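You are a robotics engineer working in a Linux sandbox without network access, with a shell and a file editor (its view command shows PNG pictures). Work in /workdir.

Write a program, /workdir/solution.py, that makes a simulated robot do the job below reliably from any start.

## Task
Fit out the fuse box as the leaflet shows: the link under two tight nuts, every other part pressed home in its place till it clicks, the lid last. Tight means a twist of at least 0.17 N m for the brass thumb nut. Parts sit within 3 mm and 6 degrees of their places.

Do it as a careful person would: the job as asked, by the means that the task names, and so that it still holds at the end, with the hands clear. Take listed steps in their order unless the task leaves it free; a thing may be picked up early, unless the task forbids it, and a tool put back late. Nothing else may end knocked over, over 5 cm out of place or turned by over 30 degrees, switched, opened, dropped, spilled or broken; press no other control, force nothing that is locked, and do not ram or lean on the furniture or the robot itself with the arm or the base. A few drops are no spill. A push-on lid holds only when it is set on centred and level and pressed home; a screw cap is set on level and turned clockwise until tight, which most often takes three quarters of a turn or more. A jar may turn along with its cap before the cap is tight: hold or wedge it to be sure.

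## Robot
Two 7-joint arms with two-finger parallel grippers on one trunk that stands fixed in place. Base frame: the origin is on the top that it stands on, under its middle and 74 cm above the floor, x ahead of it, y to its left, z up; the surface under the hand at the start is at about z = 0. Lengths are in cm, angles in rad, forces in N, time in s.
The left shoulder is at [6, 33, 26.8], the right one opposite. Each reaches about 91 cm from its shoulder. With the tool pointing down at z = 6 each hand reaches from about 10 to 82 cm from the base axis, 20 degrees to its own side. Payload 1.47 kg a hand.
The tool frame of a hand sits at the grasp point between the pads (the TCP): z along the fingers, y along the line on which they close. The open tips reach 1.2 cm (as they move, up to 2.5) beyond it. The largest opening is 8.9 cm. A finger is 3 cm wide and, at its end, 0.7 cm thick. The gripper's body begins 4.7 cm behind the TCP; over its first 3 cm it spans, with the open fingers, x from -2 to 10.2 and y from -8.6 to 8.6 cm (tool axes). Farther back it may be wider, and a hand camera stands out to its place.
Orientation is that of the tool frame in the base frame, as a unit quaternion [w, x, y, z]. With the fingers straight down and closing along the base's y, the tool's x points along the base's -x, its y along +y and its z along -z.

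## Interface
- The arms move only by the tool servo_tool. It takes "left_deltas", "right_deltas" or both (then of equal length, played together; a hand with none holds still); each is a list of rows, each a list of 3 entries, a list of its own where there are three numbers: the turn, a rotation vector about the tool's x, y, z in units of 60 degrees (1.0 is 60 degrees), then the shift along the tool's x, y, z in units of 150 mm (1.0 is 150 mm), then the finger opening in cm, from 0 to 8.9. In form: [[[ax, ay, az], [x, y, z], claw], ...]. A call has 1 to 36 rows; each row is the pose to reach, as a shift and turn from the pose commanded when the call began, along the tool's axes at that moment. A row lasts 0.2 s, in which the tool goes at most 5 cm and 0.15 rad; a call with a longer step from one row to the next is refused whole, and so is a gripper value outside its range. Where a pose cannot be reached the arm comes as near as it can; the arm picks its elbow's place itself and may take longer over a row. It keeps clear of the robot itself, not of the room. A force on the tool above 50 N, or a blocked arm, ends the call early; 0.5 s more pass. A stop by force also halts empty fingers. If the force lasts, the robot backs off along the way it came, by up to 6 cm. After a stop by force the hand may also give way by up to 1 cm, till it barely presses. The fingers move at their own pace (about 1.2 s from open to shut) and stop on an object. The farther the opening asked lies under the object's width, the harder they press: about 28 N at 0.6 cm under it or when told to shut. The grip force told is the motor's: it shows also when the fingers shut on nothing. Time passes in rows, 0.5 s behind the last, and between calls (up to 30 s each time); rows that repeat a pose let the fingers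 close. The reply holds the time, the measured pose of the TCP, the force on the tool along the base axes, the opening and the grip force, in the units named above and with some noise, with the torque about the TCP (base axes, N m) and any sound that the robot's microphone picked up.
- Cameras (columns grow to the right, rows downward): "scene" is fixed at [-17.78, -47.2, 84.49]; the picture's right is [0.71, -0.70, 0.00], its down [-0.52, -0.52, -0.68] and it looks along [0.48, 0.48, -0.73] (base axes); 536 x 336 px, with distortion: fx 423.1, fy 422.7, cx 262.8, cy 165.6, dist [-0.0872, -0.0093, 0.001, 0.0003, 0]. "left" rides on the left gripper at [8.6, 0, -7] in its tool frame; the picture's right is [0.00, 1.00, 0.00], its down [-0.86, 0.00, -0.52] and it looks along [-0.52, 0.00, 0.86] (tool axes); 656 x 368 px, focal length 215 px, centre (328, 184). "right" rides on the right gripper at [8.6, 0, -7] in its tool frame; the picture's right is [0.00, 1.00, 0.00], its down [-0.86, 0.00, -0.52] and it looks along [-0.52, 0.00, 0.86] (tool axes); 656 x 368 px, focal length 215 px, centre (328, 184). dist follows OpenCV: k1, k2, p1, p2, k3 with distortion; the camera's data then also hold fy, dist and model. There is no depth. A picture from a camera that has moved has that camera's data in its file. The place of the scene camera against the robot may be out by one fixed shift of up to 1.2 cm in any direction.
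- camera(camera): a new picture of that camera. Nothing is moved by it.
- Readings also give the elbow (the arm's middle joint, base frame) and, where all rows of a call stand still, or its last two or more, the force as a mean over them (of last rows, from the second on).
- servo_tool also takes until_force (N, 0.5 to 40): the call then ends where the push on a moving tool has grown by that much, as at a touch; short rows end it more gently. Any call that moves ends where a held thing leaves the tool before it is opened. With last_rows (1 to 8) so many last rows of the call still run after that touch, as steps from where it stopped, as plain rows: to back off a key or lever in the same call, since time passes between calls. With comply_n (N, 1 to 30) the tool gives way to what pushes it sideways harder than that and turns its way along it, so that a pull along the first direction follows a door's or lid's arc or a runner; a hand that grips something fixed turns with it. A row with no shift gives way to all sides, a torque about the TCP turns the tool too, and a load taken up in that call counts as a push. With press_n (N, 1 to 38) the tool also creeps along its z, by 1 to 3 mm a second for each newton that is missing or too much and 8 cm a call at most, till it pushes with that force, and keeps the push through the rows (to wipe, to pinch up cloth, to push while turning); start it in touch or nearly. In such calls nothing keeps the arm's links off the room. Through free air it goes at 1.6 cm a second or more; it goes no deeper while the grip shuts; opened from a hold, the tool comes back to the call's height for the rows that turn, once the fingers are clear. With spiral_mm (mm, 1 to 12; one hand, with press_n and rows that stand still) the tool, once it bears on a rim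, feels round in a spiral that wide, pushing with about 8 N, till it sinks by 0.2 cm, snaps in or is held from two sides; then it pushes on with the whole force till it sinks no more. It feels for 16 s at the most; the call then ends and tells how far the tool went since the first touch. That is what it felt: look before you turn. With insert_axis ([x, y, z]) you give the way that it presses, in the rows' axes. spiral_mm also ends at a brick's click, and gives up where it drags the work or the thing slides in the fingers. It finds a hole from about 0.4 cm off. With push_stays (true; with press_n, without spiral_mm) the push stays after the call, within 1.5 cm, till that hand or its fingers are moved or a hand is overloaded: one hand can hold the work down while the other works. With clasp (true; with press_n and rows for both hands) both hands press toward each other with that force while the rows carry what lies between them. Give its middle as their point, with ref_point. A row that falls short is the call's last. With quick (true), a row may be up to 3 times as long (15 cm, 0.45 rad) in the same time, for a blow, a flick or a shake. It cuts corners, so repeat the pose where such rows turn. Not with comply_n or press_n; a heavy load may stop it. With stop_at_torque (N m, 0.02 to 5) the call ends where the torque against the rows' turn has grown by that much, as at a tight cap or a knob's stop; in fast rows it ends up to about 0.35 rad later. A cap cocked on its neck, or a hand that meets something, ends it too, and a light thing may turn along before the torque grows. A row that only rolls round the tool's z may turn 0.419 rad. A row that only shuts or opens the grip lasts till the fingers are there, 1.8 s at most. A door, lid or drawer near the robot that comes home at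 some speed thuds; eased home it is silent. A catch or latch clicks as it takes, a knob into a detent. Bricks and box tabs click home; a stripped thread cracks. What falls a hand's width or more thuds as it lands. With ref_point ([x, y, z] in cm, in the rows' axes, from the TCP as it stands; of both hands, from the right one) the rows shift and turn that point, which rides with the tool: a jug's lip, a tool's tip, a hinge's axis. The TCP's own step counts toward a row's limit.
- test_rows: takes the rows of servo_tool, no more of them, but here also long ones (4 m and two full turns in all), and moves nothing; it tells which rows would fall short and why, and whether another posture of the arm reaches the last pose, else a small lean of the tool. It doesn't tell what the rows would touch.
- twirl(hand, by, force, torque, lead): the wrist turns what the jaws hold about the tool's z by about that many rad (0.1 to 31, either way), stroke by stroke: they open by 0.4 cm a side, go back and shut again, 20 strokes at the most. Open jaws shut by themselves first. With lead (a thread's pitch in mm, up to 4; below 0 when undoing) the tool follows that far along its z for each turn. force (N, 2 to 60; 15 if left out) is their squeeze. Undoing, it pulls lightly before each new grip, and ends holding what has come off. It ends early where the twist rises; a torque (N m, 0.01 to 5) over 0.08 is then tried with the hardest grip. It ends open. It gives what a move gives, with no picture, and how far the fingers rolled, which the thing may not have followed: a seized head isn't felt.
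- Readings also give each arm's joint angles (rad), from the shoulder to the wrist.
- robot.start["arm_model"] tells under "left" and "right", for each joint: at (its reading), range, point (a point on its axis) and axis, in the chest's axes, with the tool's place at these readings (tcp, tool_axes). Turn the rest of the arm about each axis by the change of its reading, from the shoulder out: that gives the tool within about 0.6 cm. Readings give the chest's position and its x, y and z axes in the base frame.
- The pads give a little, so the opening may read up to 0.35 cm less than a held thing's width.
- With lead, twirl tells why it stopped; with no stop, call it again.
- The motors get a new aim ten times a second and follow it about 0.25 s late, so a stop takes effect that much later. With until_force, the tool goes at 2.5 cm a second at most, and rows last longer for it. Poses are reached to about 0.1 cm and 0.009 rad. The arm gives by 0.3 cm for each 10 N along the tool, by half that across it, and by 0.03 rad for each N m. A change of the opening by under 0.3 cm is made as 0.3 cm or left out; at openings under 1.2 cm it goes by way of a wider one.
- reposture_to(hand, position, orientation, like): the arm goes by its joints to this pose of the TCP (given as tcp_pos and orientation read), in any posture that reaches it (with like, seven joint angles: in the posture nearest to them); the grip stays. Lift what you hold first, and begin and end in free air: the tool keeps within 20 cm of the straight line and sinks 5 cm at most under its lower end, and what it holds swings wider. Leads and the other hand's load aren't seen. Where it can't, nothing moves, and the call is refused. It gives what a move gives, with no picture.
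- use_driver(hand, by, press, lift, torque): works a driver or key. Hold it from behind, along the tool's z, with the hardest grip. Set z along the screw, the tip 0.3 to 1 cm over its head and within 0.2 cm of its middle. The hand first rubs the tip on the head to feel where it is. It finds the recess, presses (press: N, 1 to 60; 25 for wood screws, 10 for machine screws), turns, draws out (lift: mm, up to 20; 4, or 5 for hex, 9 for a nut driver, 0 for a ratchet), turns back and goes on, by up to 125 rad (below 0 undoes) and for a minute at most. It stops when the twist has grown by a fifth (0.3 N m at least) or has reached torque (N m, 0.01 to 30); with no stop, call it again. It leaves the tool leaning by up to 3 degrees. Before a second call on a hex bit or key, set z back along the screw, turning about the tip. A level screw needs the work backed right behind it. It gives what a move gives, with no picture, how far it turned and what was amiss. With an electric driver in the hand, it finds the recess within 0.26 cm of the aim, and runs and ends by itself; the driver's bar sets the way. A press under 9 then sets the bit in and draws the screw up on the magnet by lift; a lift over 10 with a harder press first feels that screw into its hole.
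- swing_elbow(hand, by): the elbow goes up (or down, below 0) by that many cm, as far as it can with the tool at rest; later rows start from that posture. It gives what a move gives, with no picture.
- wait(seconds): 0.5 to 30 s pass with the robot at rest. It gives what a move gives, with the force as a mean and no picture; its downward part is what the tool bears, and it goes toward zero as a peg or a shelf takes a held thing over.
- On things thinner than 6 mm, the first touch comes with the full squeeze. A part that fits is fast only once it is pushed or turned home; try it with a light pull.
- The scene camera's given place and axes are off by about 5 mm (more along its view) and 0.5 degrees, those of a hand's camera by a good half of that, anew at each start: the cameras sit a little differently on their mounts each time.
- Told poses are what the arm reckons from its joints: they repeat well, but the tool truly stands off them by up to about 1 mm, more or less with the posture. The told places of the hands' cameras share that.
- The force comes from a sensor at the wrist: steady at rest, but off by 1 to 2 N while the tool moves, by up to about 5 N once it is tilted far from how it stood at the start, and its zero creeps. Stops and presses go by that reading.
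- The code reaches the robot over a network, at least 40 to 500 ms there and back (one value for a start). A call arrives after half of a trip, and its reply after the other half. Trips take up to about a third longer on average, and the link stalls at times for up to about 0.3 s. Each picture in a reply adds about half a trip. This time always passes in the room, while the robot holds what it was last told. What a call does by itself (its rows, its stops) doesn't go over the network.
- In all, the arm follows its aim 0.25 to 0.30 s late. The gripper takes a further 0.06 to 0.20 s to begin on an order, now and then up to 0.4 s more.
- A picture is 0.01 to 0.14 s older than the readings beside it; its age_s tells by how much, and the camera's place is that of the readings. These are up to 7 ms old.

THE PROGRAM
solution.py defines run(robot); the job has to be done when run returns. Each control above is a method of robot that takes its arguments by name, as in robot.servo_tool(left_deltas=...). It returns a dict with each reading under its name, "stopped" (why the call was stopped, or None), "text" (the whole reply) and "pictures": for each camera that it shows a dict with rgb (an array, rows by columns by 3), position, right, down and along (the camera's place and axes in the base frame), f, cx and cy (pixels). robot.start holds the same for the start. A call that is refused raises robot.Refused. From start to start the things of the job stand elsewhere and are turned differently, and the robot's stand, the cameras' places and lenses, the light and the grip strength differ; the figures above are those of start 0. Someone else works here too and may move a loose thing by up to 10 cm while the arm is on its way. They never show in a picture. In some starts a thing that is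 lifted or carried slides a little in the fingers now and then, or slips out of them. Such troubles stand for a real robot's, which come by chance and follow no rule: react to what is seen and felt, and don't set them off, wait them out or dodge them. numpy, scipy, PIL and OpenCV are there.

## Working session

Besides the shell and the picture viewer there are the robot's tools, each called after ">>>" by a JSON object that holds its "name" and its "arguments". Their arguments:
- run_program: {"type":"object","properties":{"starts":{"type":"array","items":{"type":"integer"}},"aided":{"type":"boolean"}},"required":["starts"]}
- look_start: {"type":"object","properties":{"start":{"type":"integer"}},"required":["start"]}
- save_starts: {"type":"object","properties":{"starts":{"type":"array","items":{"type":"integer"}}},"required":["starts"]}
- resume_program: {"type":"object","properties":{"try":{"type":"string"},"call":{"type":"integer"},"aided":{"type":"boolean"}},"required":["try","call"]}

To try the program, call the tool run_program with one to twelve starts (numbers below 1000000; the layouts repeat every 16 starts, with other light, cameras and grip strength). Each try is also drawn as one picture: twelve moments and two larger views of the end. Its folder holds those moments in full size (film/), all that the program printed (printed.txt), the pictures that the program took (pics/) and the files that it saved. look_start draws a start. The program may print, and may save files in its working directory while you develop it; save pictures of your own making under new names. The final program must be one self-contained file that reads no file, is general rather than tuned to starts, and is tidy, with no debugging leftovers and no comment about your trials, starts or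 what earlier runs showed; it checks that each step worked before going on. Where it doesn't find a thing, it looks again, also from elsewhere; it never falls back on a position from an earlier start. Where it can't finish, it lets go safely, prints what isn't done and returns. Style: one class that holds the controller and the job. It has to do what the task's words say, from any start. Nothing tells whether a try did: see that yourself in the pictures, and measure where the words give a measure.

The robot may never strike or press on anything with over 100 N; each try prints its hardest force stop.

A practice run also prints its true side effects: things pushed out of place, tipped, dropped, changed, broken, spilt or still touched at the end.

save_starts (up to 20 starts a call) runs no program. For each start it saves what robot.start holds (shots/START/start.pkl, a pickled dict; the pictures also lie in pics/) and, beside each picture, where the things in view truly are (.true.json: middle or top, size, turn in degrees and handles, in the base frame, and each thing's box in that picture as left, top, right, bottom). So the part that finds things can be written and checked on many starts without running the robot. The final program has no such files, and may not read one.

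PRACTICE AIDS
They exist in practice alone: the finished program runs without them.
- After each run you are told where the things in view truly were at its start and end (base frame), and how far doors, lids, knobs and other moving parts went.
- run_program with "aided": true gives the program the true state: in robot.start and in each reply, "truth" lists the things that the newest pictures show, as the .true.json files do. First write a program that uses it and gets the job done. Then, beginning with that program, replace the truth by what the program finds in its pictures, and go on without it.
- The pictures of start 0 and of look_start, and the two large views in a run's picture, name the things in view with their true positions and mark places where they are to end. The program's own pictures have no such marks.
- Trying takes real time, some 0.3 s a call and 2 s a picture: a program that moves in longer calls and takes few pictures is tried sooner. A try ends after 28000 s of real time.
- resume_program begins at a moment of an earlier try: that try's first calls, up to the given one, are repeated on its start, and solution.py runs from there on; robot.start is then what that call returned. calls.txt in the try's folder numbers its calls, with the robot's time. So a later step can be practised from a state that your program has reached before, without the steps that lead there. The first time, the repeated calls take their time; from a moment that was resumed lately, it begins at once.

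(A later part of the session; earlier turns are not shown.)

```bash
cd /workdir && ls runs/053_start145 runs/053_start145/film && cat runs/053_start145/printed.txt && ls runs/053_start145/pics | wc -l && cat runs/053_start141/printed.txt
```

```text
runs/053_start145:
calls.txt
film
film.png
pics
printed.txt
solution.py

runs/053_start145/film:
00_0s.png
01_54s.png
02_142s.png
03_296s.png
04_508s.png
05_786s.png
06_1105s.png
07_1361s.png
08_1678s.png
09_2293s.png
10_2828s.png
11_3424s.png
Setback: the nut has left the left hand.
The nut has stopped a stroke at a twist of 0.22 N m.
Setback: the nut isn't where it was seen.
Setback: the nut has left the left hand.
The nut has stopped a stroke at a twist of 0.22 N m.
Setback: the red fuse has left the left hand.
Setback: the puller isn't between the pads of the left hand.
Setback: no puller is to be seen.
Setback: no puller is to be seen.
Setback: no puller is to be seen.
Setback: no puller is to be seen.
Setback: no puller is to be seen.
Setback: no puller is to be seen.
Setback: no puller is to be seen.
Setback: no puller is to be seen.
Setback: the puller isn't where it was seen.
Setback: the puller isn't where it was seen.
Setback: no puller is to be seen.
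Setback: no puller is to be seen.
Setback: no puller is to be seen.
Setback: no puller is to be seen.
Setback: no puller is to be seen.
Setback: no puller is to be seen.
Setback: no puller is to be seen.
Setback: no puller is to be seen.
Setback: the puller isn't where it was seen.
Not done: puller, green fuse, orange fuse, yellow fuse, red fuse, blue fuse, lid.
658
The nut has stopped a stroke at a twist of 0.22 N m.
The nut has stopped a stroke at a twist of 0.22 N m.
Setback: the right arm has stopped on its way.
Setback: the right arm has stopped on its way.
Setback: the right arm has stopped on its way.
Setback: the right arm has stopped on its way.
Setback: the right arm has stopped on its way.
Setback: the right arm has stopped on its way.
Setback: the right arm has stopped on its way.
Setback: the right arm has stopped on its way.
Setback: the right hand has met something.
Setback: the green fuse isn't where it was seen.
Setback: no green fuse is to be seen.
Setback: the orange fuse isn't where it was seen.
All is fitted.
```

```bash
cd /workdir && cat src/g_work.py
```

```text
    # ---- picking up

    def failures_at(self, thing):
        return [failed for failed in self.failed_grasps if np.linalg.norm(failed[1][:3, 3] - thing.middle) < 4]

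    def plan_grasp(self, thing, step=None, hands=HANDS, near=None, without=()):
        """The best grasp of a thing for a step (without one: only to move it), or None.

        A grasp near to a given tool pose is preferred, and those that have failed are shunned.
        """
        pins_hidden = thing.kind == "flasher" and thing.pose[2, 2] < -0.8
        if pins_hidden and any(rack.distance(thing.middle) < 0 for rack in self.racks):
            thing.pose, pins_hidden = axes(thing.pose[:3, 2], self.racks[1].pose[:3, 0], thing.pose[:3, 3]), False
        solids, best = self.obstacles(thing, *without), None
        failed = self.failures_at(thing)
        bulks = {hand: self.parked_bulk(OTHER[hand]) for hand in hands}
        setting = {hand: self.best_seat(hand, step, top_grip(thing.shape))[0] if step else np.inf for hand in HANDS}
        for grasp in grasps(thing, solids + KEEP_OUT):
            if best is not None and grasp.cost + 0.3 > best.cost:
                break
            for hand in () if pins_hidden and grasp.use == "set" else hands:
                onward = {"set": setting[hand], "pass": setting[OTHER[hand]], "move": 0.0}[grasp.use]
                cost = grasp.cost + min(onward, MOVING) + abs(thing.middle[1] - 33 * SIDE[hand]) / 60
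                for other, tool in failed:
                    alike = (np.abs(np.diag(tool[:3, :3].T @ grasp.tool[:3, :3])) > 0.97).all()
                    cost += 2 * alike + (other == hand) * (0.5 + 2 * within(grasp.tool, tool, 1.5, 10))
                cost += 0.7 * (near is not None and not within(grasp.tool, near, 3.0, 25.0))
                for back in (0, 7):
                    if cost < (best.cost if best else np.inf):
                        angles = self.posture(hand, grasp.tool @ shift(z=-back))
                        things, own = (-1, -1) if angles is None else self.arm_room(
                            hand, angles, body_spheres(grasp.opening), solids, bulks[hand])
                        cost += np.inf if things < 0.2 or own < 0.3 else 1.5 * max(0.0, 2.5 - own) + strain(angles)
                if cost < (best.cost if best else np.inf):
                    use = grasp.use if onward < MOVING else "move"
                    best = SimpleNamespace(**{**vars(grasp), "cost": cost, "hand": hand, "use": use})
        return best

    def best_grasp(self, things, step=None):
        """The cheapest grasp of any of the things, with that thing; None if there is none."""
        plans = [(self.plan_grasp(thing, step), thing) for thing in things]
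        return min((plan for plan in plans if plan[0]), key=lambda plan: plan[0].cost, default=None)

    def on_box(self, thing):
        x, y, z = place(inverse(self.box), thing.middle)
        return abs(x) < 8 and abs(y) < 11 and z > 3.3

    def fetch(self, step):
        """Pick up a thing for a step, or else make room for that; what has fallen onto the box goes first."""
        things = ([thing for thing in self.loose if self.on_box(thing)][:1]
                  or [thing for thing in self.loose if thing.kind == step.kind])
        step = step if things[0].kind == step.kind else None
        grasp, thing = self.best_grasp(things, step) or (None, things[0])
        if grasp and grasp.cost < AWKWARD and len(self.failures_at(thing)) < 3:
            return self.pick(grasp, thing, step)
        if not thing.reviewed:
            return self.inspect(thing)
        near = [other for other in self.loose if other is not thing and len(self.failures_at(other)) < 3
                and clearance(thing.middle[None], moved([other.shape.hull], other.pose))[0] < 4.5]
        neighbour = near and self.plan_grasp(thing, without=near) and self.best_grasp(near)
        if neighbour:
            return self.pick(*neighbour)
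        drag = self.plan_drag(thing)
        if drag:
            return self.drag(thing, *drag)
        if grasp:
            return self.pick(grasp, thing, step)
        self.loose.remove(thing)
        self.last_seen = thing.middle
        raise Setback(f"the {thing.kind} lies where it can't be got at")

    def pick(self, grasp, thing, step=None):
        """Take a thing after a close look."""
        hand = grasp.hand
        self.park(OTHER[hand])
        self.failed_grasps.append((hand, grasp.tool))
        self.grip(hand, WIDE if thing.kind == "lid" else grasp.opening)
        view = self.view_of(hand, thing.middle, 27 if thing.kind == "lid" else 16,
                            heading(grasp.tool) + np.array([90, -90, 135, -135, 180, 55, -55]))
        views = [view] if view else []
        for _ in range(3):
            hover = grasp.tool @ shift(z=-7)
            self.travel(hand, hover)
            views = views[-2:] + [self.picture(hand)]
            self.failed_grasps.pop()
            thing = self.review(thing, views)
            grasp = self.plan_grasp(thing, step, [hand], grasp.tool)
            if grasp is None:
                raise Setback(f"the {hand} hand can't grip the {thing.kind}")
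            self.failed_grasps.append((hand, grasp.tool))
            if within(grasp.tool @ shift(z=-7), hover, 3.0, 25.0):
                break
        self.note("grasp", thing.kind, hand, grasp.use, grasp.cost, grasp.opening, grasp.tool[:3, 3], grasp.tool[:3, 2])
        self.claw[hand] = grasp.opening
        self.travel(hand, grasp.tool @ shift(z=-7))
        self.move(hand, grasp.tool @ shift(z=-3.2), 2.0, until_force=12)
        self.move(hand, grasp.tool, 0.5, until_force=7)
        planned = top_grip(thing.shape) if thing.kind == "nut" and grasp.use == "set" else grasp.grip
        self.loose.remove(thing)
        self.last_seen = thing.middle
        self.mistakes += [thing] * int(thing.merit < CLEAR)
        self.take(hand, thing, planned, grasp.width, grasp.use)
        self.follow(hand, line(grasp.tool, shift(z=2) @ grasp.tool, 0.7) + line(shift(z=2) @ grasp.tool, hover, 3.0))
        self.failed_grasps.pop()

    def take(self, hand, thing, grip, width, use):
        """Close the fingers on a thing; the pads centre and square it."""
        self.grip(hand, max(0.0, width - 1.2))
        self.note("closed", self.opening(hand), self.force(hand), self.readings[hand + "_gripper_force"])
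        if abs(self.opening(hand) - width) > 0.35:
            raise Setback(f"the {thing.kind} isn't between the pads of the {hand} hand")
        miss = place(inverse(self.tool(hand)), thing.middle) - place(inverse(grip), thing.shape.middle)
        self.held[hand] = Held(thing.kind, shift(*miss * (1, 0, 1)) @ inverse(grip), self.opening(hand), use)

    def let_go(self, hand, slack, back):
        """Open the fingers a little and draw back along them."""
        self.held[hand] = None
        self.grip(hand, min(WIDE, self.opening(hand) + slack))
        self.glide(hand, self.tool(hand) @ shift(z=-back), 1.5)

    def drag_ways(self, thing, solids):
        """The shifts that would bring a thing more into the open, the best first."""
        cloud = place(thing.pose, thing.shape.faces[:, :3])
        cloud = cloud[cloud[:, 2] > min(cloud[:, 2].min() + 0.7, thing.middle[2])]
        bars = [solid for solid in solids + ROBOT_SOLIDS if solid.corners[:, 2].max() > cloud[:, 2].min()]
        towers = [solid for solid in solids + KEEP_OUT if solid.corners[:, 2].max() > 12]

        def room(way):
            goal = (thing.middle + way)[None]
            return min(4.0, clearance(goal, bars)[0], clearance(goal + 3.1 * Z, towers)[0] / 3)

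        least, ways = min(0.0, clearance(cloud, bars).min()) - 0.15, []
        for angle in range(0, 360, 15):
            for way in np.outer(np.arange(0.5, 7.1, 0.5), turn(Z, angle)[:3, 0]):
                if clearance(cloud + way, bars).min() < least:
                    break
                if np.linalg.norm(way) > 1.2 and room(way) > room(0 * way) + 0.3:
                    ways.append(way)
        return sorted(ways, key=lambda way: 0.1 * np.linalg.norm(way) - room(way))

    def plan_drag(self, thing):
        """A hand, its pose on a thing's top and the shift that draws the thing into the open; or None.

        The fingers go toward the highest and hindmost edge, where they stay in touch if the thing tips off a ledge.
        """
        solids = self.obstacles(thing)
        ways = self.drag_ways(thing, solids)[:40:2]
        if not ways:
            return None
        body = place(thing.pose, thing.shape.solids[0].corners)
        edge = np.average(body, axis=0, weights=np.exp(body @ (8 * Z - 2 * unit(ways[0]))))
        hands = sorted(HANDS, key=lambda hand: hand != nearest_hand(thing.middle))
        for pitch, share, hand, yaw in itertools.product((0, 22, -22, 35, -35, 50), (0.6, 0), hands, range(0, 360, 30)):
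            top = np.r_[(share * edge + (1 - share) * body.mean(0))[:2], body[:, 2].max()]
            tool = upright(top, yaw, pitch) @ shift(-np.sign(pitch) * PAD, 0, -tip_reach(0.0))
            bulk = self.parked_bulk(OTHER[hand])
            if all(self.reach(hand, tool @ shift(z=-back), least, bulk) is not None
                   for back, least in ((1.2, 0.0), (7, 1.5))):
                for way in ways:
                    path = (shift(*offset) @ tool for offset in np.linspace(0 * way, way, 5))
                    if (all(hand_room(frame, (0.0,), solids) > 0.05 for frame in path)
                            and self.reach(hand, shift(*way + Z) @ tool, 0.0, bulk) is not None):
                        return hand, tool, way
        return None

    def drag(self, thing, hand, tool, way):
        """Draw a thing that can't be gripped into the open, with the shut fingers resting on it."""
        self.note("drag", thing.kind, thing.middle, hand, way, tool[:3, 2])
        self.failed_grasps, self.last_seen = [], thing.middle
        self.park(OTHER[hand])
        self.grip(hand, 0.0)
        self.travel(hand, tool @ shift(z=-7))
        self.loose.remove(thing)
        self.move(hand, tool @ shift(z=-1.2), 2.0, until_force=8)
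        push = max(0.0, self.force(hand)[2]) + 5
        over = shift(z=0.3) @ tool
        self.follow(hand, line(self.commanded(hand), over, 0.2) + line(over, shift(z=-0.8) @ tool, 0.1), until_force=3)
        self.press(hand, push, 5, comply_n=9)
        self.glide(hand, shift(*way) @ self.tool(hand), 0.12, press_n=push, comply_n=12, until_force=22,
                   insert_axis=(-tool[2, :3]).tolist())
        self.aim[hand] = None
        self.note("dragged", self.tool(hand)[:3, 3] - tool[:3, 3], self.force(hand), self.readings["stopped"])
        self.last_seen = self.tool(hand)[:3, 3]
        self.glide(hand, shift(z=2) @ self.tool(hand) @ shift(z=-4))

    def free_spots(self, model):
        """Spots on the table for laying a part down, the best first."""
        spots = level_grid(shift(32, self.box[1, 3], 0.4), 18, 40, 2.0).reshape(-1, 3)
        room = clearance(spots, self.obstacles() + ROBOT_SOLIDS) - np.linalg.norm(model.size[:2]) / 2
        x, y = spots[:, 0], np.abs(spots[:, 1])
        costs = (np.hypot(x - 24, np.maximum(0, y - 12)) + 12 * np.maximum(0, 5.5 - room)
                 + 5 * np.maximum(0, 27 - np.hypot(x - 6, y - 33)))
        return spots[np.argsort(costs)[:40]] * (1, 1, 0)

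    def laying_poses(self, hand):
        """Tool poses that bring what a hand holds onto a free spot, turned so that it's easier to take."""
        held, bulk = self.held[hand], self.parked_bulk(OTHER[hand])
        fingers = hand_spheres(round(min(WIDE, held.width + 1.2), 1))
        spots = self.free_spots(held.shape)
        for _, pitch in laying_pitches(held.kind, inverse(held.pose))[:6]:
            tool = upright((0, 0, 0), 0, pitch)
            spheres = carried(tool, fingers)
            lowest = min(place(tool @ held.pose, held.shape.faces[:, :3])[:, 2].min() + 0.15,
                         (spheres[:, 2] - spheres[:, 3]).min() - 0.08)
            tool = shift(*-place(tool, held.middle)[:2], -lowest) @ tool
            for spot, yaw in itertools.product(spots, range(0, 360, 45)):
                laid = shift(*spot) @ turn(Z, yaw) @ tool
                postures = (self.reach(hand, frame, margin, bulk) for frame, margin in (
                    (shift(z=1.2) @ laid, 0.1), (shift(z=7) @ laid, 1.0), (shift(z=2) @ laid @ shift(z=-6), 0.5)))
                if all(angles is not None and strain(angles) < 0.3 for angles in postures):
                    yield laid

    def put_aside(self, hand):
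        """Lay what a hand holds on a free spot of the table."""
        held = self.held[hand]
        self.park(OTHER[hand])
        for tool in itertools.islice(self.laying_poses(hand), 0, 30, 5):
            with contextlib.suppress(NoWay):
                self.travel(hand, shift(z=7) @ tool)
                self.move(hand, shift(z=1.2) @ tool, 2.0)
                break
        else:
            raise Setback(f"there is no free spot for the {held.kind}")
        self.glide(hand, tool, 0.25, until_force=4)
        frame = self.tool(hand) @ held.pose
        rest = levelled(held.shape, frame)
        self.note("aside", held.kind, frame[:3, 3], tool[:3, 2], gap(frame, rest))
        self.loose.append(Thing(held.kind, rest))
        self.let_go(hand, 1.2, 6)

    # ---- passing a part to the other hand

    def meeting(self, giver):
        """Where the hands can meet: the part's pose, and the taking hand's grip on it."""
        taker, held = OTHER[giver], self.held[giver]
        grip = inverse(held.pose)
        turns = taking_spins(held.shape, grip, self.opening(giver) + 0.1) or (0, 180)
        inward = axes(grip[:3, 2] + Z, Z - grip[:3, 2])
        spots = [(x, y, z) for z in (10, 13, 17) for x in (21, 25) for y in (0, 6, -6)]
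        bulks = {hand: self.parked_bulk(OTHER[hand]) for hand in HANDS}
        for spot, tilt, lean, spin in itertools.product(spots, (30, 45), (0, 15, -15), turns):
            frame = shift(*spot) @ turn(Y, tilt) @ turn(X, lean) @ axes(-Z, Y * SIDE[giver]) @ inverse(inward)
            take = top_grip(held.shape, spin)
            postures = (self.reach(hand, frame @ tool @ shift(z=-back), 2.0, bulks[hand])
                        for hand, tool in ((giver, grip), (taker, take)) for back in (0, 9))
            if all(angles is not None and strain(angles) < 0.2 for angles in postures):
                return frame, take
        raise Setback(f"the hands can't meet to pass the {held.kind}")

    def hand_over(self, giver):
        taker, held = OTHER[giver], self.held[giver]
        self.park(taker)
        frame, grip = self.meeting(giver)
        self.travel(giver, frame @ inverse(held.pose))
        self.grip(taker, hold_width(held.shape) + 1.3)
        self.travel(taker, frame @ grip @ shift(z=-9))
        self.measure_held(giver, self.picture(taker))
        if gap(frame, self.tool(giver) @ held.pose)[1] > 20:
            raise Setback(f"the {held.kind} sits turned in the {giver} hand")
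< truncated lines 260-261 >
..., frame @ grip @ shift(z=-2.5), 2.0)
        self.move(taker, frame @ grip, 0.5, until_force=6)
        self.take(taker, Thing(held.kind, frame), grip, hold_width(held.shape), "set")
        self.let_go(giver, 1.2, 6)

    # ---- setting parts in

    def best_seat(self, hand, step, grip):
        """The cost for a hand of setting in a part with that grip, and the seat turned the better way round."""
        options, bulk = [(np.inf, None)], self.parked_bulk(OTHER[hand])
        for spin in (0, 180):
            seat = self.box @ step.seat @ turn(Z, spin)
            postures = [self.reach(hand, shift(z=up) @ seat @ grip, -9, bulk) for up in (0, 5)]
            if all(angles is not None for angles in postures):
                options.append((strain(postures[0]) + abs(postures[0][6]) / 10, seat))
        return min(options, key=first)

    def hover_over(self, hand, step, height):
        """Bring the held part over its place; gives its seat, turned as it will go in."""
        held = self.held[hand]
        seat = self.best_seat(hand, step, inverse(held.pose))[1]
        if seat is None:
            raise Setback(f"the {hand} hand can't reach the place of the {held.kind}")
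        self.park(OTHER[hand])
        self.travel(hand, shift(z=height) @ seat @ inverse(held.pose))
        view = self.side_view(hand) if held.kind != "nut" else None
        if view:
            self.measure_held(hand, view)
        return seat

    def height(self, hand, seat):
        """How far the held part stands over its seat."""
        return (self.tool(hand) @ self.held[hand].pose)[2, 3] - seat[2, 3]

    def lower(self, hand, seat, height, force, step=0.2):
        self.glide(hand, shift(z=height) @ seat @ inverse(self.held[hand].pose), step, until_force=force)
        self.note("lower", force, self.height(hand, seat), self.force(hand), self.readings.get("heard"), str(self.readings["stopped"])[:17])
        return self.height(hand, seat)

    def press(self, hand, force, rows=8, **options):
        """Push straight down with a force; the hand gives way to the sides, so that pins don't jam."""
        self.aim[hand] = None
        self.stand(hand, rows, press_n=force, insert_axis=(-self.tool(hand)[2, :3]).tolist(),
                   **(options or {"comply_n": 1.5}))
        self.note("press", force, options, self.tool(hand)[:3, 3], self.force(hand), self.readings.get("heard"))

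    def ease_off(self, hand):
        self.press(hand, 1, 6, comply_n=1)

    def feel_for_hole(self, hand, seat, height, force):
        """Start anew from over the seat and feel round for the opening; gives the height that the part gets to."""
        self.ease_off(hand)
        self.move(hand, shift(z=0.6) @ self.tool(hand))
        self.lower(hand, seat, height + 0.6, 6)
        self.lower(hand, seat, height - 0.4, 3)
        self.press(hand, force, 2, spiral_mm=5)
        self.note("spiral", self.height(hand, seat), self.readings["stopped"])
        return self.height(hand, seat)

    def plug_in(self, hand, step):
        """Find the socket with the part's pins, and push the part home till it clicks."""
        seat = self.hover_over(hand, step, 5.0 if step.kind == "lid" else 3.0)
        self.clicked = False
        self.lower(hand, seat, 1.8, 6, 0.7)
        self.lower(hand, seat, 0.6, 5)
        height = self.height(hand, seat)
        if height < 1.6:
            self.press(hand, 14, 6)
            height = self.height(hand, seat)
        self.note("gate", height)
        if height > 1.6 or height > 0.78 and self.feel_for_hole(hand, seat, 1.1, 12) > 0.8:
            self.ease_off(hand)
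            self.last_seen = seat[:3, 3]
            raise Setback(f"the {step.kind} doesn't go into its place")
        if not self.clicked:
            self.press(hand, 28)
        self.ease_off(hand)
        self.note("pressed", self.height(hand, seat), self.clicked)
        self.let_go(hand, 0.7, 4)
        if not self.clicked:
            self.push_home(hand, step, seat)

    def push_home(self, hand, step, seat):
        """Push on the top of a part that stands in its socket, with the fingers shut."""
        top = axes(-Z, self.tool(hand)[:3, 0], seat[:3, 3] + tip_reach(0.0) * Z)
        self.last_seen = seat[:3, 3]
        self.grip(hand, 0.0)
        self.move(hand, shift(z=1.5) @ top)
        self.glide(hand, top, 0.2, until_force=5)
        self.press(hand, 36, 12)
        self.note("pushed", self.tool(hand)[2, 3] - top[2, 3], self.clicked)
        self.glide(hand, shift(z=5) @ self.tool(hand))
        if not self.clicked:
            raise Setback(f"the {step.kind} didn't click home")

    def is_caught(self, hand):
        """Whether a stud stops the held part both ways when it's pushed gently to the sides."""
        start = self.tool(hand)
        for side in (1, -1):
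            free = self.glide(hand, start @ shift(0.7 * side), 0.12, until_force=3.5)
            self.note("wiggle", free, (inverse(start) @ self.tool(hand))[:3, 3], self.force(hand))
            self.glide(hand, start, 0.3)
            if free:
                return False
        return True

    def slip_on(self, hand, step, rest):
        """Lower a part over the studs till it rests at that height over its seat; gives the seat."""
        seat = self.hover_over(hand, step, 3.3)
        self.lower(hand, seat, 2.1, 5, 0.7)
        height = self.lower(hand, seat, rest - 0.6, 4)
        if height > rest + 0.25:
            self.feel_for_hole(hand, seat, height, 6)
            self.ease_off(hand)
        if self.height(hand, seat) > rest + 0.6 or not self.is_caught(hand):
            self.held[hand].setbacks += 1
            raise Setback(f"the {step.kind} doesn't slip onto its stud")
        return seat

    def lay_link(self, hand, step):
        self.slip_on(hand, step, 0.0)
        self.let_go(hand, 0.8, 5)

    def screw_on(self, hand, step):
        """Slip a nut onto its stud and spin it down for as long as it stands over the link's body."""
        seat = self.slip_on(hand, step, 0.55)
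        self.held[hand], self.threaded[step] = None, hand
        self.grip(hand, NUT + 0.8)
        self.move(hand, shift(*seat[:2, 3], seat[2, 3] + 2.5) @ axes(-Z, self.tool(hand)[:3, 0]), 0.5)
        self.aim[hand] = None
        self.call("twirl", hand=hand, by=14.5, force=15)
        self.note("twirl", self.tool(hand)[:3, 3], self.opening(hand), self.readings["text"][-60:].replace("\n", " "))
        self.grip(hand, NUT + 0.9)
        self.move(hand, shift(z=2.5) @ self.tool(hand))

    def turning_cost(self, hand, tool):
        """How awkward it is for a hand to swing to and fro about an upright tool pose."""
        bulk = self.parked_bulk(OTHER[hand])
        postures = [self.reach(hand, tool @ turn(Z, angle), -9, bulk) for angle in (SWING, -SWING)]
        return sum(9.0 if angles is None else abs(angles[6]) for angles in postures)

    def tighten(self, hand, step):
        """Turn a nut home in short strokes, with the pads set off so that they miss the link's body."""
        top = (self.box @ step.seat)[:3, 3]
        away = unit(top - place(self.box, (*np.mean(STUDS, axis=0), top[2])))
        frames = [axes(-Z, sign * away, away + tip_reach(NUT) * Z) for sign in (1, -1)]
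        start = min(frames, key=lambda frame: self.turning_cost(hand, shift(*top) @ frame))

        def at(angle, height=-1.0):
            return shift(*top) @ turn(Z, angle) @ shift(z=height) @ start

        def twist():
            """The torque on the hand about the stud."""
            lever = (self.tool(hand)[:3, 3] - top) / 100
            return self.readings[hand + "_moment"][2] + np.cross(lever, self.force(hand))[2]

        def centre():
            """Shut pads stand evenly about the stud, which tells where it truly is."""
            tool = self.tool(hand)
            top[:] += 0.4 * tool[:3, 1] * (tool[:3, 1] @ (tool[:3, 3] - top))

        def lost(what):
            del self.threaded[step]
            self.last_seen = top
            return Setback(what)

        def stroke(swing, torque=None):
            """Grip anew and turn from that angle to its opposite; tells whether the twist rose to that torque."""
            now = np.degrees(rotation_vector(self.commanded(hand) @ inverse(start))[2])
            path = [self.commanded(hand)] + [at(angle) for angle in np.linspace(now, swing, 10)[1:]] + [at(swing)]
            if not self.follow(hand, path, [NUT + 0.8] * 10 + [NUT - 1.2]):
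                raise Setback("the fingers have met something beside the nut")
            if abs(self.opening(hand) - NUT) > 0.4:
                raise lost("the nut isn't on its stud")
            centre()
            options = {"stop_at_torque": max(0.05, torque - (twist() - zero))} if torque else {}
            free = self.follow(hand, [at(angle) for angle in np.linspace(swing, -swing, 12)[1:]], **options)
            self.note("stroke", swing, torque, options, free, twist() - zero, self.force(hand), top - (self.box @ step.seat)[:3, 3])
            if free:
                centre()
            return not free

        def holds():
            """Pull the nut tight as far as the pads carry; tells whether it then stands up to more than is asked."""
            stroke(SWING / 2)
            return stroke(SWING / 2, TIGHT)

        self.park(OTHER[hand])
        self.claw[hand] = NUT + 0.9
        self.travel(hand, at(0, 4.0))
        self.move(hand, at(0, 1.8))
        if not self.glide(hand, at(0), 0.4, until_force=6):
            raise lost("the fingers don't get down beside the nut")
        self.stand(hand, 4)
        zero = twist()
        if not any(stroke(SWING, 0.17) and holds() for _ in range(48)):
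            raise Setback("the nut doesn't get tight")
        print(f"The nut has stopped a stroke at a twist of {TIGHT} N m.")
        stroke(SWING / 2)
        self.grip(hand, NUT + 0.8)
        self.move(hand, at(0, 1.2))
        self.grip(hand, 0.0)
        self.glide(hand, at(0, -0.5), 0.15, until_force=4)
        proud = self.tool(hand)[2, 3] - tip_reach(0.0) - top[2]
        self.note("top", proud)
        self.move(hand, at(0, 5.0))
        if proud > 0.2:
            raise Setback("the nut has jammed above the link")

    # ---- the steps in their order

    def take_stock(self, step):
        """Tells whether a nut that was thought loose stands on its stud, so that only turning it is left."""
        seat = self.box @ step.seat
        for thing in self.loose:
            if thing.kind == step.kind == "nut" and thing.pose[2, 2] < -0.9 and np.linalg.norm(
                    (thing.pose[:3, 3] - seat[:3, 3]) / (0.35, 0.35, 0.9)) < 1:
                self.loose.remove(thing)
                self.threaded[step] = min(HANDS, key=lambda hand: self.best_seat(hand, step, top_grip(thing.shape))[0])
                return True
        return False

    def advance(self, step):
        """Make the next move toward a step; tells whether the step is done."""
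        hand = next((hand for hand in HANDS if self.held[hand]), None)
        if step in self.threaded:
            self.tighten(self.threaded[step], step)
            return True
        if hand is None:
            if self.last_seen is not None or not any(thing.kind == step.kind for thing in self.loose):
                self.search(step.kind, self.setbacks)
            if not self.take_stock(step):
                self.fetch(step)
        elif self.held[hand].use == "move" or self.held[hand].kind != step.kind or self.held[hand].setbacks > 1:
            self.put_aside(hand)
        elif self.held[hand].use == "pass":
            self.hand_over(hand)
        elif step.kind == "nut":
            self.screw_on(hand, step)
        else:
            (self.lay_link if step.kind == "link" else self.plug_in)(hand, step)
            return True
        return False

    def recover(self):
        """After a setback, draw the empty hands back from things and lift what is held."""
        for hand in sorted(HANDS, key=lambda hand: self.held[hand] is not None):
            self.aim[hand] = None
            tool = self.tool(hand)
            low = room_left(carried(tool, self.load_spheres(hand)), self.obstacles() + [TABLE]) < 3
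            if self.held[hand]:
                self.held[hand].setbacks += 1
                if low:
                    self.glide(hand, shift(z=4) @ tool, 1.0)
            elif low or gap(tool, self.tool(OTHER[hand]))[0] < 8:
                self.grip(hand, min(WIDE, self.opening(hand) + 0.8 * (self.opening(hand) > self.claw[hand] + 0.2)))
                self.glide(hand, tool @ shift(z=-6), 1.5)

    def try_to(self, action, *arguments):
        """The result of an action; None after a setback, from which the hands have then drawn back."""
        try:
            return action(*arguments)
        except Exception as setback:
            print(f"Setback: {setback}.")
            self.note("SETBACK", setback if isinstance(setback, Setback) else __import__("traceback").format_exc())
            self.setbacks += 1
            with contextlib.suppress(Setback):
                self.recover()
        return None

    def fit(self, step):
        """Do one step of the leaflet, unless setbacks keep coming."""
        self.setbacks = 0
        for _ in range(36):
            if self.try_to(self.advance, step):
                self.seated.append(Thing(step.kind, self.box @ step.seat))
                self.todo.remove(step)
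                self.last_seen = None
                self.save()
                return
            if self.setbacks > 9:
                return

    def set_down(self, hand):
        """Lower what a hand holds till it touches something, and let go."""
        self.glide(hand, shift(z=-self.tool(hand)[2, 3]) @ self.tool(hand), 0.5, until_force=4)
        self.let_go(hand, 1.2, 6)

    def finish(self):
        """Lay down what is still held, take the hands back to where they began and tell what isn't done."""
        for hand in HANDS * 3:
            if self.held[hand]:
                self.try_to(self.put_aside, hand)
        for hand in HANDS:
            if self.held[hand]:
                self.try_to(self.set_down, hand)
        for hand in HANDS * 2:
            self.try_to(self.park, hand)
        for hand in HANDS:
            self.try_to(self.travel, hand, self.home[hand])
        print("Not done: " + ", ".join(step.kind for step in self.todo) + "." if self.todo else "All is fitted.")

    def run(self):
        if any(self.try_to(self.survey) for _ in range(3)):
            self.save()
            self.work()
        self.finish()

    def work(self):
        """Go through the leaflet; a step that fails gets a second turn at the end of its group."""
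        for group in LEAFLET_STEPS:
            for step in group * 2:
                if step in self.todo:
                    self.fit(step)
            if any(step in self.todo for step in group):
                return
```

```bash
cd /workdir && cat src/e_motion.py
```

```text
# --------------------------------------------------------------------------------- the job

class Setback(Exception):
    """A step didn't work out; the job looks again and tries anew."""


class NoWay(Setback):
    """An arm can't get to a pose from where it is; nothing has been touched."""


# Steps back along the fingers and straight up that take a hand clear of things.
RETREATS = ((0, 0), (3, 0), (7, 0), (0, 5), (12, 0), (0, 12))


def parking(hand):
    return upright((24, 66 * SIDE[hand], 30), 180 + 40 * SIDE[hand])


class FuseBoxJob:
    """Drives both arms through the leaflet's steps."""

    def __init__(self, robot):
        self.robot = robot
        self.readings = robot.start
        chest = np.array(robot.start["chest position"], float)
        self.chains = {hand: arm_chain(robot.start["arm_model"][hand], chest) for hand in HANDS}
        self.claw = {hand: self.opening(hand) for hand in HANDS}
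        self.aim = dict.fromkeys(HANDS)
        self.mount = {hand: np.eye(4) for hand in HANDS}
        self.bias = {hand: np.eye(4) for hand in HANDS}
        self.home = {hand: self.tool(hand) for hand in HANDS}
        self.trail = {hand: [(self.tool(hand), self.angles(hand))] for hand in HANDS}
        self.white = dict.fromkeys(HANDS)
        self.held = dict.fromkeys(HANDS)
        self.box = None
        self.fixtures = []
        self.markings = []
        self.racks = []
        self.loose = []
        self.seated = []
        self.threaded = {}
        self.mistakes = []
        self.failed_grasps = []
        self.last_seen = None
        self.clicked = False
        self.setbacks = 0
        self.todo = [step for group in LEAFLET_STEPS for step in group]

    # ---- readings

    def tool(self, hand):
        w, x, y, z = self.readings[hand + "_orientation"]
        return self.bias[hand] @ pose(Rotation.from_quat([x, y, z, w]).as_matrix(), self.readings[hand + "_tcp_pos"])

    def opening(self, hand):
        return round(float(np.clip(self.readings[hand + "_gripper_width"], 0.0, WIDE)), 2)

    def angles(self, hand):
        return np.array(self.readings[hand + "_joint angles"])

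    def force(self, hand):
        return np.array(self.readings[hand + "_wrist_force"])

    def call(self, control, **arguments):
        """Use a control, note what was heard, and make sure that nothing held has been lost."""
        try:
            self.readings = getattr(self.robot, control)(**arguments)
        except self.robot.Refused as refusal:
            raise NoWay(f"{control} was refused: {refusal}") from refusal
        heard = str(self.readings.get("heard"))
        self.clicked = (self.clicked or "snap" in heard or "click" in heard) and "pop" not in heard
        for hand, held in self.held.items():
            if held and self.opening(hand) < held.width - 0.45:
                raise self.slipped(hand)

    def slipped(self, hand):
        """The setback when the fingers have closed further; what still hangs in them is only to be laid down."""
        held, self.held[hand], self.aim[hand] = self.held[hand], None, None
        self.last_seen = self.tool(hand)[:3, 3]
        self.stand(hand, 3)
        if self.opening(hand) < self.claw[hand] + 0.25:
            return Setback(f"the {held.kind} has left the {hand} hand")
        self.held[hand] = Held(held.kind, shift(z=1) @ held.pose, self.opening(hand), "move")
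        return Setback(f"the {held.kind} has slid in the {hand} hand")

    def picture(self, hand):
        picture = self.robot.camera(camera=hand)["pictures"][hand]
        view = make_view(picture, hand, inverse(self.bias[hand]) @ self.tool(hand), self.opening(hand))
        view.frame = self.bias[hand] @ view.told @ self.mount[hand]
        if self.white[hand] is None:
            self.white[hand] = table_colour([view])
        view.white = self.white[hand]
        return view

    # ---- moving

    def commanded(self, hand):
        """The pose from which the next rows count."""
        tool, aim = self.tool(hand), self.aim[hand]
        give = 0.25 + 0.06 * np.linalg.norm(self.force(hand))
        return aim if aim is not None and gap(tool, aim)[0] < give else tool

    def follow(self, hand, path, claws=None, **options):
        """Move through a list of poses and openings; tells whether the move ran to its end."""
        back, claws = inverse(self.commanded(hand)), claws or [self.claw[hand]] * len(path)
        rows = [[(rotation_vector(back @ frame) / np.radians(60)).tolist(), (place(back, frame[:3, 3]) / 15).tolist(),
                 float(claw)] for frame, claw in zip(path, claws)]
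        self.claw[hand] = claws[-1]
        self.call("servo_tool", **{hand + "_deltas": rows}, **options)
        whole = not self.readings["stopped"]
        self.aim[hand] = path[-1] if whole else None
        return whole

    def glide(self, hand, target, step=3.0, **options):
        """Move in a straight line; tells whether the move ran to its end."""
        return self.follow(hand, line(self.commanded(hand), target, step), **options)

    def move(self, hand, target, step=3.0, **options):
        """Move in a straight line that has to be free."""
        if not self.glide(hand, target, step, **options):
            raise Setback(f"the {hand} hand has met something")
        if not within(self.tool(hand), target, 0.35, 4.0):
            self.aim[hand] = None
            raise NoWay(f"the {hand} hand falls short of its place")

    def stand(self, hand, count, **options):
        self.call("servo_tool", **{hand + "_deltas": [[[0, 0, 0], [0, 0, 0], float(self.claw[hand])]] * count},
                  **options)

    def grip(self, hand, claw):
        self.claw[hand] = claw
        self.stand(hand, 2)

    def obstacles(self, *without):
        things = [thing for thing in self.racks + self.loose + self.seated if thing not in without]
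        return self.fixtures + [solid for thing in things for solid in moved([thing.shape.hull], thing.pose)]

    def scenery(self, *without):
        """All that pictures are known to show."""
        things = [thing for thing in self.racks + self.loose + self.seated if thing not in without]
        return self.fixtures + self.markings + ROBOT_SOLIDS + solids_of(things)

    def hand_model(self, hand):
        return moved(hand_solids(self.opening(hand)), self.tool(hand))

    def load_spheres(self, hand):
        """Spheres over a hand and what it holds, in the tool's frame."""
        spheres = hand_spheres(round(self.opening(hand), 1))
        held = self.held[hand]
        if held is not None:
            points = place(held.pose, np.vstack([held.shape.corners, held.shape.edges[::4, :3]]))
            spheres = np.vstack([spheres, np.column_stack([points, np.full(len(points), 0.01)])])
        return spheres

    def bulk(self, hand, angles=None):
        """Spheres over a whole arm and its load, as it stands or in another posture."""
        angles = self.angles(hand) if angles is None else angles
        upper, fore = arm_spheres(self.chains[hand], angles)
        spheres = carried(forward(self.chains[hand], angles)[0], self.load_spheres(hand))
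        return np.vstack([upper + (0, 0, 0, 3.3), fore, spheres[spheres[:, 3] > 0]])

    def posture(self, hand, target):
        return posture(self.chains[hand], SIDE[hand], target)

    def present_chain(self, hand):
        """An arm's joints, corrected so that they give the tool's present pose exactly."""
        chain = self.chains[hand]
        error = inverse(forward(chain, self.angles(hand))[0]) @ self.tool(hand)
        return SimpleNamespace(**{**vars(chain), "tool": chain.tool @ error})

    def arm_room(self, hand, angles, spheres, solids, bulk):
        """The room that a posture leaves to the things and the table, and to the robot itself."""
        upper, fore = arm_spheres(self.chains[hand], angles)
        outer = np.vstack([carried(forward(self.chains[hand], angles)[0], spheres), fore])
        return (min(room_left(outer, solids), (outer[:, 2] - outer[:, 3]).min()),
                min(room_left(outer, KEEP_OUT), sphere_gap(np.vstack([outer[outer[:, 3] > 0], upper]), bulk) - 2))

    def reach(self, hand, target, margin=1.0, bulk=None):
        """A posture in which the hand stands at the target with room to spare, or None."""
        angles = self.posture(hand, target)
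        if angles is None:
            return None
        bulk = self.bulk(OTHER[hand]) if bulk is None else bulk
        things, own = self.arm_room(hand, angles, self.load_spheres(hand), self.obstacles(), bulk)
        return angles if things > margin and own > 0.3 else None

    def sweep_is_free(self, hand, start, end, margin, wary=False):
        """Whether turning the joints evenly from one posture to another keeps clear of everything.

        Near the robot itself the arm may choose a lower way of its own; a wary check leaves room for that.
        """
        spheres, solids, bulk = self.load_spheres(hand), self.obstacles(), self.bulk(OTHER[hand])
        postures = np.linspace(start, end, 4 + int(np.abs(end - start).max() / 0.2))
        things, own = np.transpose([self.arm_room(hand, angles, spheres, solids, bulk) for angles in postures])
        return (things.min() > margin + 4 * (wary and own.min() < 3)
                and own.min() > min(margin / 3, own[0] - 0.3, own[-1] - 0.3))

    def swing(self, hand, target, angles, margin):
        """Turn the joints evenly to a pose in that posture."""
        chain = self.chains[hand]
        if not self.sweep_is_free(hand, self.angles(hand), angles, margin):
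            raise NoWay(f"the {hand} arm stands badly for its way")
        start = (self.tool(hand), self.angles(hand))
        for like in pieces(chain, start[1], angles):
            station = target if np.allclose(like, angles) else forward(chain, like)[0]
            told = inverse(self.bias[hand]) @ station
            x, y, z, w = Rotation.from_matrix(told[:3, :3]).as_quat()
            self.aim[hand] = None
            self.call("reposture_to", hand=hand, position=told[:3, 3].tolist(),
                      orientation=[float(w), float(x), float(y), float(z)], like=like.tolist())
            if self.readings["stopped"] or gap(self.tool(hand), station)[0] > 0.6:
                raise Setback(f"the {hand} arm has stopped on its way")
        self.aim[hand] = target
        self.trail[hand] = [(target, angles), start] + self.trail[hand][:4]

    def stations(self, hand, end, margin):
        """Poses at, behind or over a pose, to which the arm may swing, with their postures."""
        poses = [shift(z=up) @ end @ shift(z=-back) for back, up in RETREATS]
        stations = [(station, self.reach(hand, station, 1.2 * margin)) for station in poses]
        return [(station, angles) for station, angles in stations if angles is not None]

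    def departures(self, hand, sideways, margin):
        """Poses, with their postures, to which a hand can draw back before its arm swings."""
        here, now, chain = self.tool(hand), self.angles(hand), self.present_chain(hand)
        if sideways:
            ways = [turn(Z, SIDE[hand] * angle)[:3, 0] for angle in (45, 0, 90, -45, 135, -90, 180)]
            poses = [self.trail[hand][0][0]] + [shift(*9 * way + 5 * Z) @ here for way in ways]
        else:
            poses = [shift(z=up) @ here @ shift(z=-back) for back, up in RETREATS]
        spheres, solids, bulk = self.load_spheres(hand), self.obstacles(), self.bulk(OTHER[hand])
        least = min(0.3, self.arm_room(hand, now, spheres, solids, bulk)[1] - 0.3)
        for frame in poses:
            angles, error = converge(chain, frame, now, 0.07)
            things, own = self.arm_room(hand, angles, spheres, solids, bulk)
            if (error < 4e-3 and things > margin + 0.1 and own > least
                    and (not sideways or self.line_is_free(hand, frame))):
                yield frame, angles

    def route(self, hand, target, failures, margin):
        """The legs of a clear way to a pose as (pose, posture), or None; after failures, a more roundabout one.

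        Out of a tight corner the way may lead back through the places where the arm has lately been.
        """
        ends, hub = self.stations(hand, target, margin), upright((32, 24 * SIDE[hand], 28), 135 * SIDE[hand])
        ends, hub = ends[min(failures, len(ends) - 1):], [(hub, self.posture(hand, hub))]
        ways = [(sideways, between) for sideways in (False, True) for between in ([], hub)][min(failures, 3):]
        ways += [(False, self.trail[hand][:count] + onward) for count in (2, 4, 6) for onward in ([], hub)]
        for sideways, between in ways if ends else ():
            starts = list(self.departures(hand, sideways, margin))[max(0, failures - 2):]
            for wary in (True, False):
                def free(*legs):
                    return all(self.sweep_is_free(hand, one[1], two[1], margin, wary)
                               for one, two in itertools.pairwise(legs))

                pairs = sorted(itertools.product(range(len(starts)), range(len(ends))), key=sum)
                for start, end in pairs if free(*between) else ():
                    if free(starts[start], *between[:1] or [ends[end]]) and free(*between[-1:], ends[end]):
                        return [starts[start], *between, ends[end]]
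        return None

    def line_is_free(self, hand, target):
        """Whether the arm can go straight to a pose, elbow up and no nearer to things than at the line's ends."""
        here, angles, chain = self.tool(hand), self.angles(hand), self.present_chain(hand)
        spheres, solids, bulk = self.load_spheres(hand), self.obstacles(), self.bulk(OTHER[hand])
        most_twist, rooms = max(0.6, abs(angles[2]) + 0.2), []
        for frame in [here] + line(here, target, 2.0):
            angles, error = converge(chain, frame, angles, 0.07)
            if error > 4e-3 or abs(angles[2]) > most_twist:
                return False
            rooms.append(self.arm_room(hand, angles, spheres, solids, bulk))
        return (np.min(rooms, axis=0) > np.clip(np.minimum(rooms[0], rooms[-1]) - 0.3, 0, (2.0, 0.3))).all()

    def travel(self, hand, target):
        """Go to a pose in free air by a way that is clear."""
        for failures in itertools.count():
            if within(self.tool(hand), target, 3.0, 25.0):
                break
            if abs(self.angles(hand)[2]) > 0.8:
                with contextlib.suppress(NoWay):
                    self.call("swing_elbow", hand=hand, by=30)
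            routes = ((self.route(hand, target, failures, margin), margin) for margin in (3.0, 1.2) if failures < 6)
            legs, margin = next(filter(first, routes), (None, None))
            if legs is None:
                if not self.line_is_free(hand, target):
                    raise NoWay(f"there is no clear way for the {hand} arm")
                break
            with contextlib.suppress(NoWay):
                if not within(self.tool(hand), legs[0][0], 0.5, 5.0):
                    self.move(hand, legs[0][0])
                for station, angles in legs[1:]:
                    if np.abs(angles - self.angles(hand)).max() > 0.03:
                        self.swing(hand, station, angles, margin * 2 / 3)
                break
        if not within(self.commanded(hand), target, 0.03, 0.3):
            self.move(hand, target)

    def is_parked(self, hand):
        return gap(self.tool(hand), parking(hand))[0] < 1

    def park(self, hand):
        """Take an arm out of the way; if the other arm bars its way, that one goes first."""
        if not self.is_parked(hand):
            try:
                self.travel(hand, parking(hand))
            except NoWay:
                self.travel(OTHER[hand], parking(OTHER[hand]))
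                self.travel(hand, parking(hand))

    def parked_bulk(self, hand):
        return self.bulk(hand, self.posture(hand, parking(hand)))
```

```bash
cd /workdir && cat src/f_look.py
```

```text
    # ---- looking

    def view_from(self, hand, target, most_strain=3.0):
        """A picture from that tool pose, or None if the hand can't get there."""
        angles = self.reach(hand, target)
        if angles is None or strain(angles) > most_strain:
            return None
        try:
            self.travel(hand, target)
        except NoWay:
            return None
        return self.picture(hand)

    def view_of(self, hand, spot, distance, yaws, slants=(25, 40)):
        """A picture of a spot from the first of these sides that the hand can see it from, or None."""
        screens = self.fixtures + solids_of(self.racks) + ROBOT_SOLIDS + self.hand_model(OTHER[hand])
        screens = [solid for solid in screens if clearance(spot[None], [solid])[0] > 0]
        for most_strain, farther, slant, yaw in itertools.product((0.8, 3.0), (0, 7), slants, yaws):
            target = looking_at(spot, distance + farther, yaw, slant)
            if not hidden(spot[None], (target @ CAMERA)[:3, 3], screens)[0]:
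                view = self.view_from(hand, target, most_strain)
                if view is not None:
                    return view
        return None

    def find_box(self):
        views = []
        for x, y, slant in ((34, 20, 18), (32, 34, 10), (30, 14, 30)):
            for hand in HANDS:
                view = self.view_from(hand, looking_at((x, y * SIDE[hand], 0), 38, 0, slant))
                views += [view] if view else []
            self.box = locate_box(views) if views else None
            if self.box is not None:
                return views
        raise Setback("the fuse box isn't to be seen")

    def find_fixtures(self, views):
        """Place the box, the wall, the racks and the leaflet among the things to keep clear of."""
        self.fixtures, self.markings = moved(BOX_SOLIDS + [WALL], self.box), moved(BOX_MARKINGS, self.box)
        self.racks = []
        for model, usual in RACKS:
            self.racks.append(Rack(model, locate_fixture(model, self.box @ usual, views, self.scenery(), (7, 8))))
        model, usual = LEAFLET
        self.fixtures += moved([LEAFLET_STAND], locate_fixture(model, self.box @ usual, views, self.scenery(), (5, 15)))

    def calibrate(self):
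        """Look at the box from all sides to learn its place and how each camera sits on its hand."""
        views = []
        for hand in HANDS:
            self.park(OTHER[hand])
            for yaw, slant, distance in ((0, 20, 27), (0, 25, 18), (90, 25, 18), (180, 25, 18), (270, 20, 19),
                                         (180, 8, 22)):
                view = self.view_from(hand, self.box @ looking_at((0, 0, FLOOR), distance, yaw * SIDE[hand], slant))
                views += [view] if view else []
        for reach in (1.12, 0.48):
            sightings = [measure_slots(view, self.box, reach) for view in views]
            counts = [sum(len(slots) for view, (slots, _) in zip(views, sightings) if view.hand == hand)
                      for hand in HANDS]
            if min(counts) < 30:
                raise Setback("too few of the box's slots are seen to calibrate the cameras")
            self.box, self.mount, self.bias, miss = solve_mounts(views, sightings, self.box)
        self.aim = dict.fromkeys(HANDS)
        if miss > 0.5:
            raise Setback("the pictures of the box don't agree")
        return views

    def overview(self, spots, distance=30, yaws=(0, 180, 90, 270)):
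        """Pictures from above some spots on the table."""
        views = []
        for hand in sorted(HANDS, key=self.is_parked):
            mine = [spot for spot in spots if nearest_hand(spot) == hand]
            if mine:
                self.park(OTHER[hand])
            views += [self.view_of(hand, np.array([x, y, 1.0]), distance, yaws[::1 if x > 20 else -1], (15, 30))
                      for x, y in mine]
        return [view for view in views if view]

    def table_spots(self, spread=1.0):
        """Spots about the box; with a spread of 1.4 they lie near the table's edges."""
        x, y = self.box[:2, 3]
        return [(spot_x, y + side * spread) for side in (-38, -13, 13, 38)
                for spot_x in (x - 16 + 30 * spread, x - 6, 12 / spread)]

    def missing(self):
        """The kinds still to be fitted whose places aren't known."""
        kinds = [step.kind for step in self.todo if step not in self.threaded]
        for thing in self.loose + [held for held in self.held.values() if held]:
            if thing.kind in kinds:
                kinds.remove(thing.kind)
        return kinds

    def spot_things(self, views, reach, spot=None):
        """Add what the views show of the missing things, within reach of a spot or else to both sides of the box."""
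        x, y = self.box[:2, 3]
        grid = (level_grid(shift((x + 35) / 2, y), (x + 41) / 2, reach, 0.4) if spot is None
                else level_grid(shift(*spot[:2]), reach, reach, 0.4))
        if self.missing() and len(views) > 1:
            found = detect(views, self.scenery(), self.racks, self.missing(), grid, self.loose + self.seated,
                           self.mistakes)
            self.note("spotted", [(thing.kind, thing.middle.round(1).tolist(), round(thing.merit, 2)) for thing in found] if len(found) < 4 else len(found), "missing", len(self.missing()) - len(found))
            self.loose += found

    def survey(self):
        """Get to know the bench: the box, the cameras, the fixtures and the loose things."""
        views = self.find_box()
        self.find_fixtures(views)
        views = self.calibrate()[::2] + self.overview(self.table_spots())
        self.find_fixtures(views)
        self.spot_things(views, 55)
        self.note("survey", self.box[:3, 3], "missing", self.missing())
        return True

    def search(self, kind, attempt):
        """Look for what is missing: first about where it was last, then all over and from other sides."""
        distance, spread = 37 if kind == "lid" else 26, (1.15, 1.15, 1.4, 0.9, 1.4)[attempt % 5]
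        yaws = (0, 180, 90, 270) if attempt % 2 else (90, 270, 0, 180)
        if self.last_seen is not None and self.missing():
            spots = [tuple(self.last_seen[:2] + offset) for offset in ((0, -7), (-5, 7), (5, 7))]
            self.spot_things(self.overview(spots, distance, yaws), 26, self.last_seen)
        self.last_seen = None
        if self.missing():
            self.spot_things(self.overview(self.table_spots(spread), distance, yaws), 30 + 25 * spread)
        if not any(thing.kind == kind for thing in self.loose):
            self.mistakes = []
            raise Setback(f"no {kind} is to be seen")

    def review(self, target, views):
        """Fit a thing and its neighbours anew to close views; gives the thing as it is now."""
        for rack in self.racks:
            if rack.distance(target.middle) < 5:
                rack.follow(views, self.scenery(rack))
        for thing in [other for other in self.loose if other is not target and other.kind != "lid"
                      and np.linalg.norm(other.middle - target.middle) < 7]:
            if all(sees(view, thing.middle + 0.5 * Z, self.scenery(thing)) for view in views):
                fresh = examine(thing.kind, views, self.scenery(thing), thing.middle, reach=0.6, guesses=[thing.pose])
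                if fresh.merit > CLEAR:
                    self.loose[self.loose.index(thing)] = fresh
        self.loose.remove(target)
        pale = [kind for kind in PALE if any(step.kind == kind for step in self.todo)]
        kinds = pale if target.kind in pale else [target.kind]
        fits = [examine(kind, views, self.scenery(), target.middle, guesses=[target.pose] * (kind == target.kind))
                for kind in kinds]
        if max(thing.merit for thing in fits) < 1.25 * CLEAR:
            grid = level_grid(shift(*target.middle[:2]), 7, 7, 0.4)
            fits += detect(views, self.scenery(), [], [target.kind], grid, self.loose + self.seated, self.mistakes)
        fresh = max(fits, key=lambda thing: thing.merit)
        latest = np.prod(Fitter(fresh.shape, views[-1:], self.scenery(), fresh.middle).merits(fresh.pose))
        self.note("review", target.kind, fresh.kind, fresh.merit, latest, fresh.middle, fresh.pose[2, :3])
        if min(fresh.merit, 1.4 * latest) < (FAINT if fresh.kind in (*PALE, "lid") else CLEAR):
            self.last_seen = target.middle
            self.mistakes.append(target)
            raise Setback(f"the {target.kind} isn't where it was seen")
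        if fresh.kind != target.kind:
            self.loose = [thing for thing in self.loose if thing.kind != fresh.kind] + [fresh]
            raise Setback(f"what looked like the {target.kind} is the {fresh.kind}")
        if fresh.kind == "nut" and abs(fresh.pose[2, 2]) > 0.7 and len(views) > 1 and shows_collar(views, fresh.pose):
            fresh.pose = fresh.pose @ NUT_OVER
        fresh.reviewed = True
        self.loose.append(fresh)
        self.spot_things(views, 7, fresh.middle)
        return fresh

    def inspect(self, thing):
        """Take a close look at a thing from two sides."""
        hand = nearest_hand(thing.middle)
        self.park(OTHER[hand])
        views = [self.view_of(hand, thing.middle, 17 + thing.shape.size.max() / 2, yaws)
                 for yaws in ((90, 45, 135, 0), (270, 225, 315, 180))]
        thing.reviewed = True
        if all(views):
            self.review(thing, views)

    def side_view(self, hand):
        """A picture by the other hand of what a hand holds, taken across the sight of its own camera, or None."""
        tool, model = self.tool(hand), self.held[hand].shape
        foot = place(tool @ self.held[hand].pose, (0, 0, model.size[2] - 0.4))
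        spot = foot - min(2.5, model.size[0] / 2) * tool[:3, 0]
        yaws = sorted(heading(tool) + np.array([90, -90, 125, -125, 160, -160, 60, -60]),
                      key=lambda yaw: -np.cos(np.radians(yaw - 70 * SIDE[hand])))
        return self.view_of(OTHER[hand], spot, 18 + model.size.max() / 2, yaws, (60, 68, 50))

    def measure_held(self, hand, side_view):
        """Learn from a hand's own camera and a side view how its part sits between the pads."""
        held, tool = self.held[hand], self.tool(hand)
        views = [self.picture(hand), side_view]
        for view in views:
            view.open[:] = 1
        frame = tool @ held.pose
        known = self.scenery() + [solid for each in HANDS for solid in self.hand_model(each)[:8]]
        fitter = Fitter(held.shape, views, known, place(frame, held.shape.middle))
        along, across, down = tool[:3, :3].T
        may_roll = held.shape.round and held.use == "pass"
        shifts = [np.r_[way, 0, 0, 0] for way in (0.2 * along, 0.04 * across, 0.2 * down)]
        turns = [np.r_[0, 0, 0, way] for way in [0.07 * across] + [0.12 * frame[:3, 2]] * may_roll]
        freedom = np.array(shifts + turns)
        found = max((fitter.refine(frame, freedom * scale, 3) for scale in (0.5, 1, 2, 2)), key=first)[1]
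        if held.use == "pass":
            rolls = range(-84, 85, 12) if may_roll else held.shape.rolls
            found = max((fitter.refine(found @ turn(Z, roll), freedom * 0.4) for roll in rolls), key=first)[1]
        change = inverse(tool @ shift(*held.middle)) @ found @ inverse(held.pose) @ shift(*held.middle)
        self.note("held", held.kind, fitter.score(found), fitter.score(frame), fitter.merits(found), change[:3, 3], np.degrees(rotation_vector(change)), self.robot.near(shift(*place(found, held.shape.middle)), tool, place(found, held.shape.middle)))
        self.dump("held", hand, held, views, known, tool)
        if np.prod(fitter.merits(found)) > 0.1:
            held.pose = inverse(tool) @ found
```

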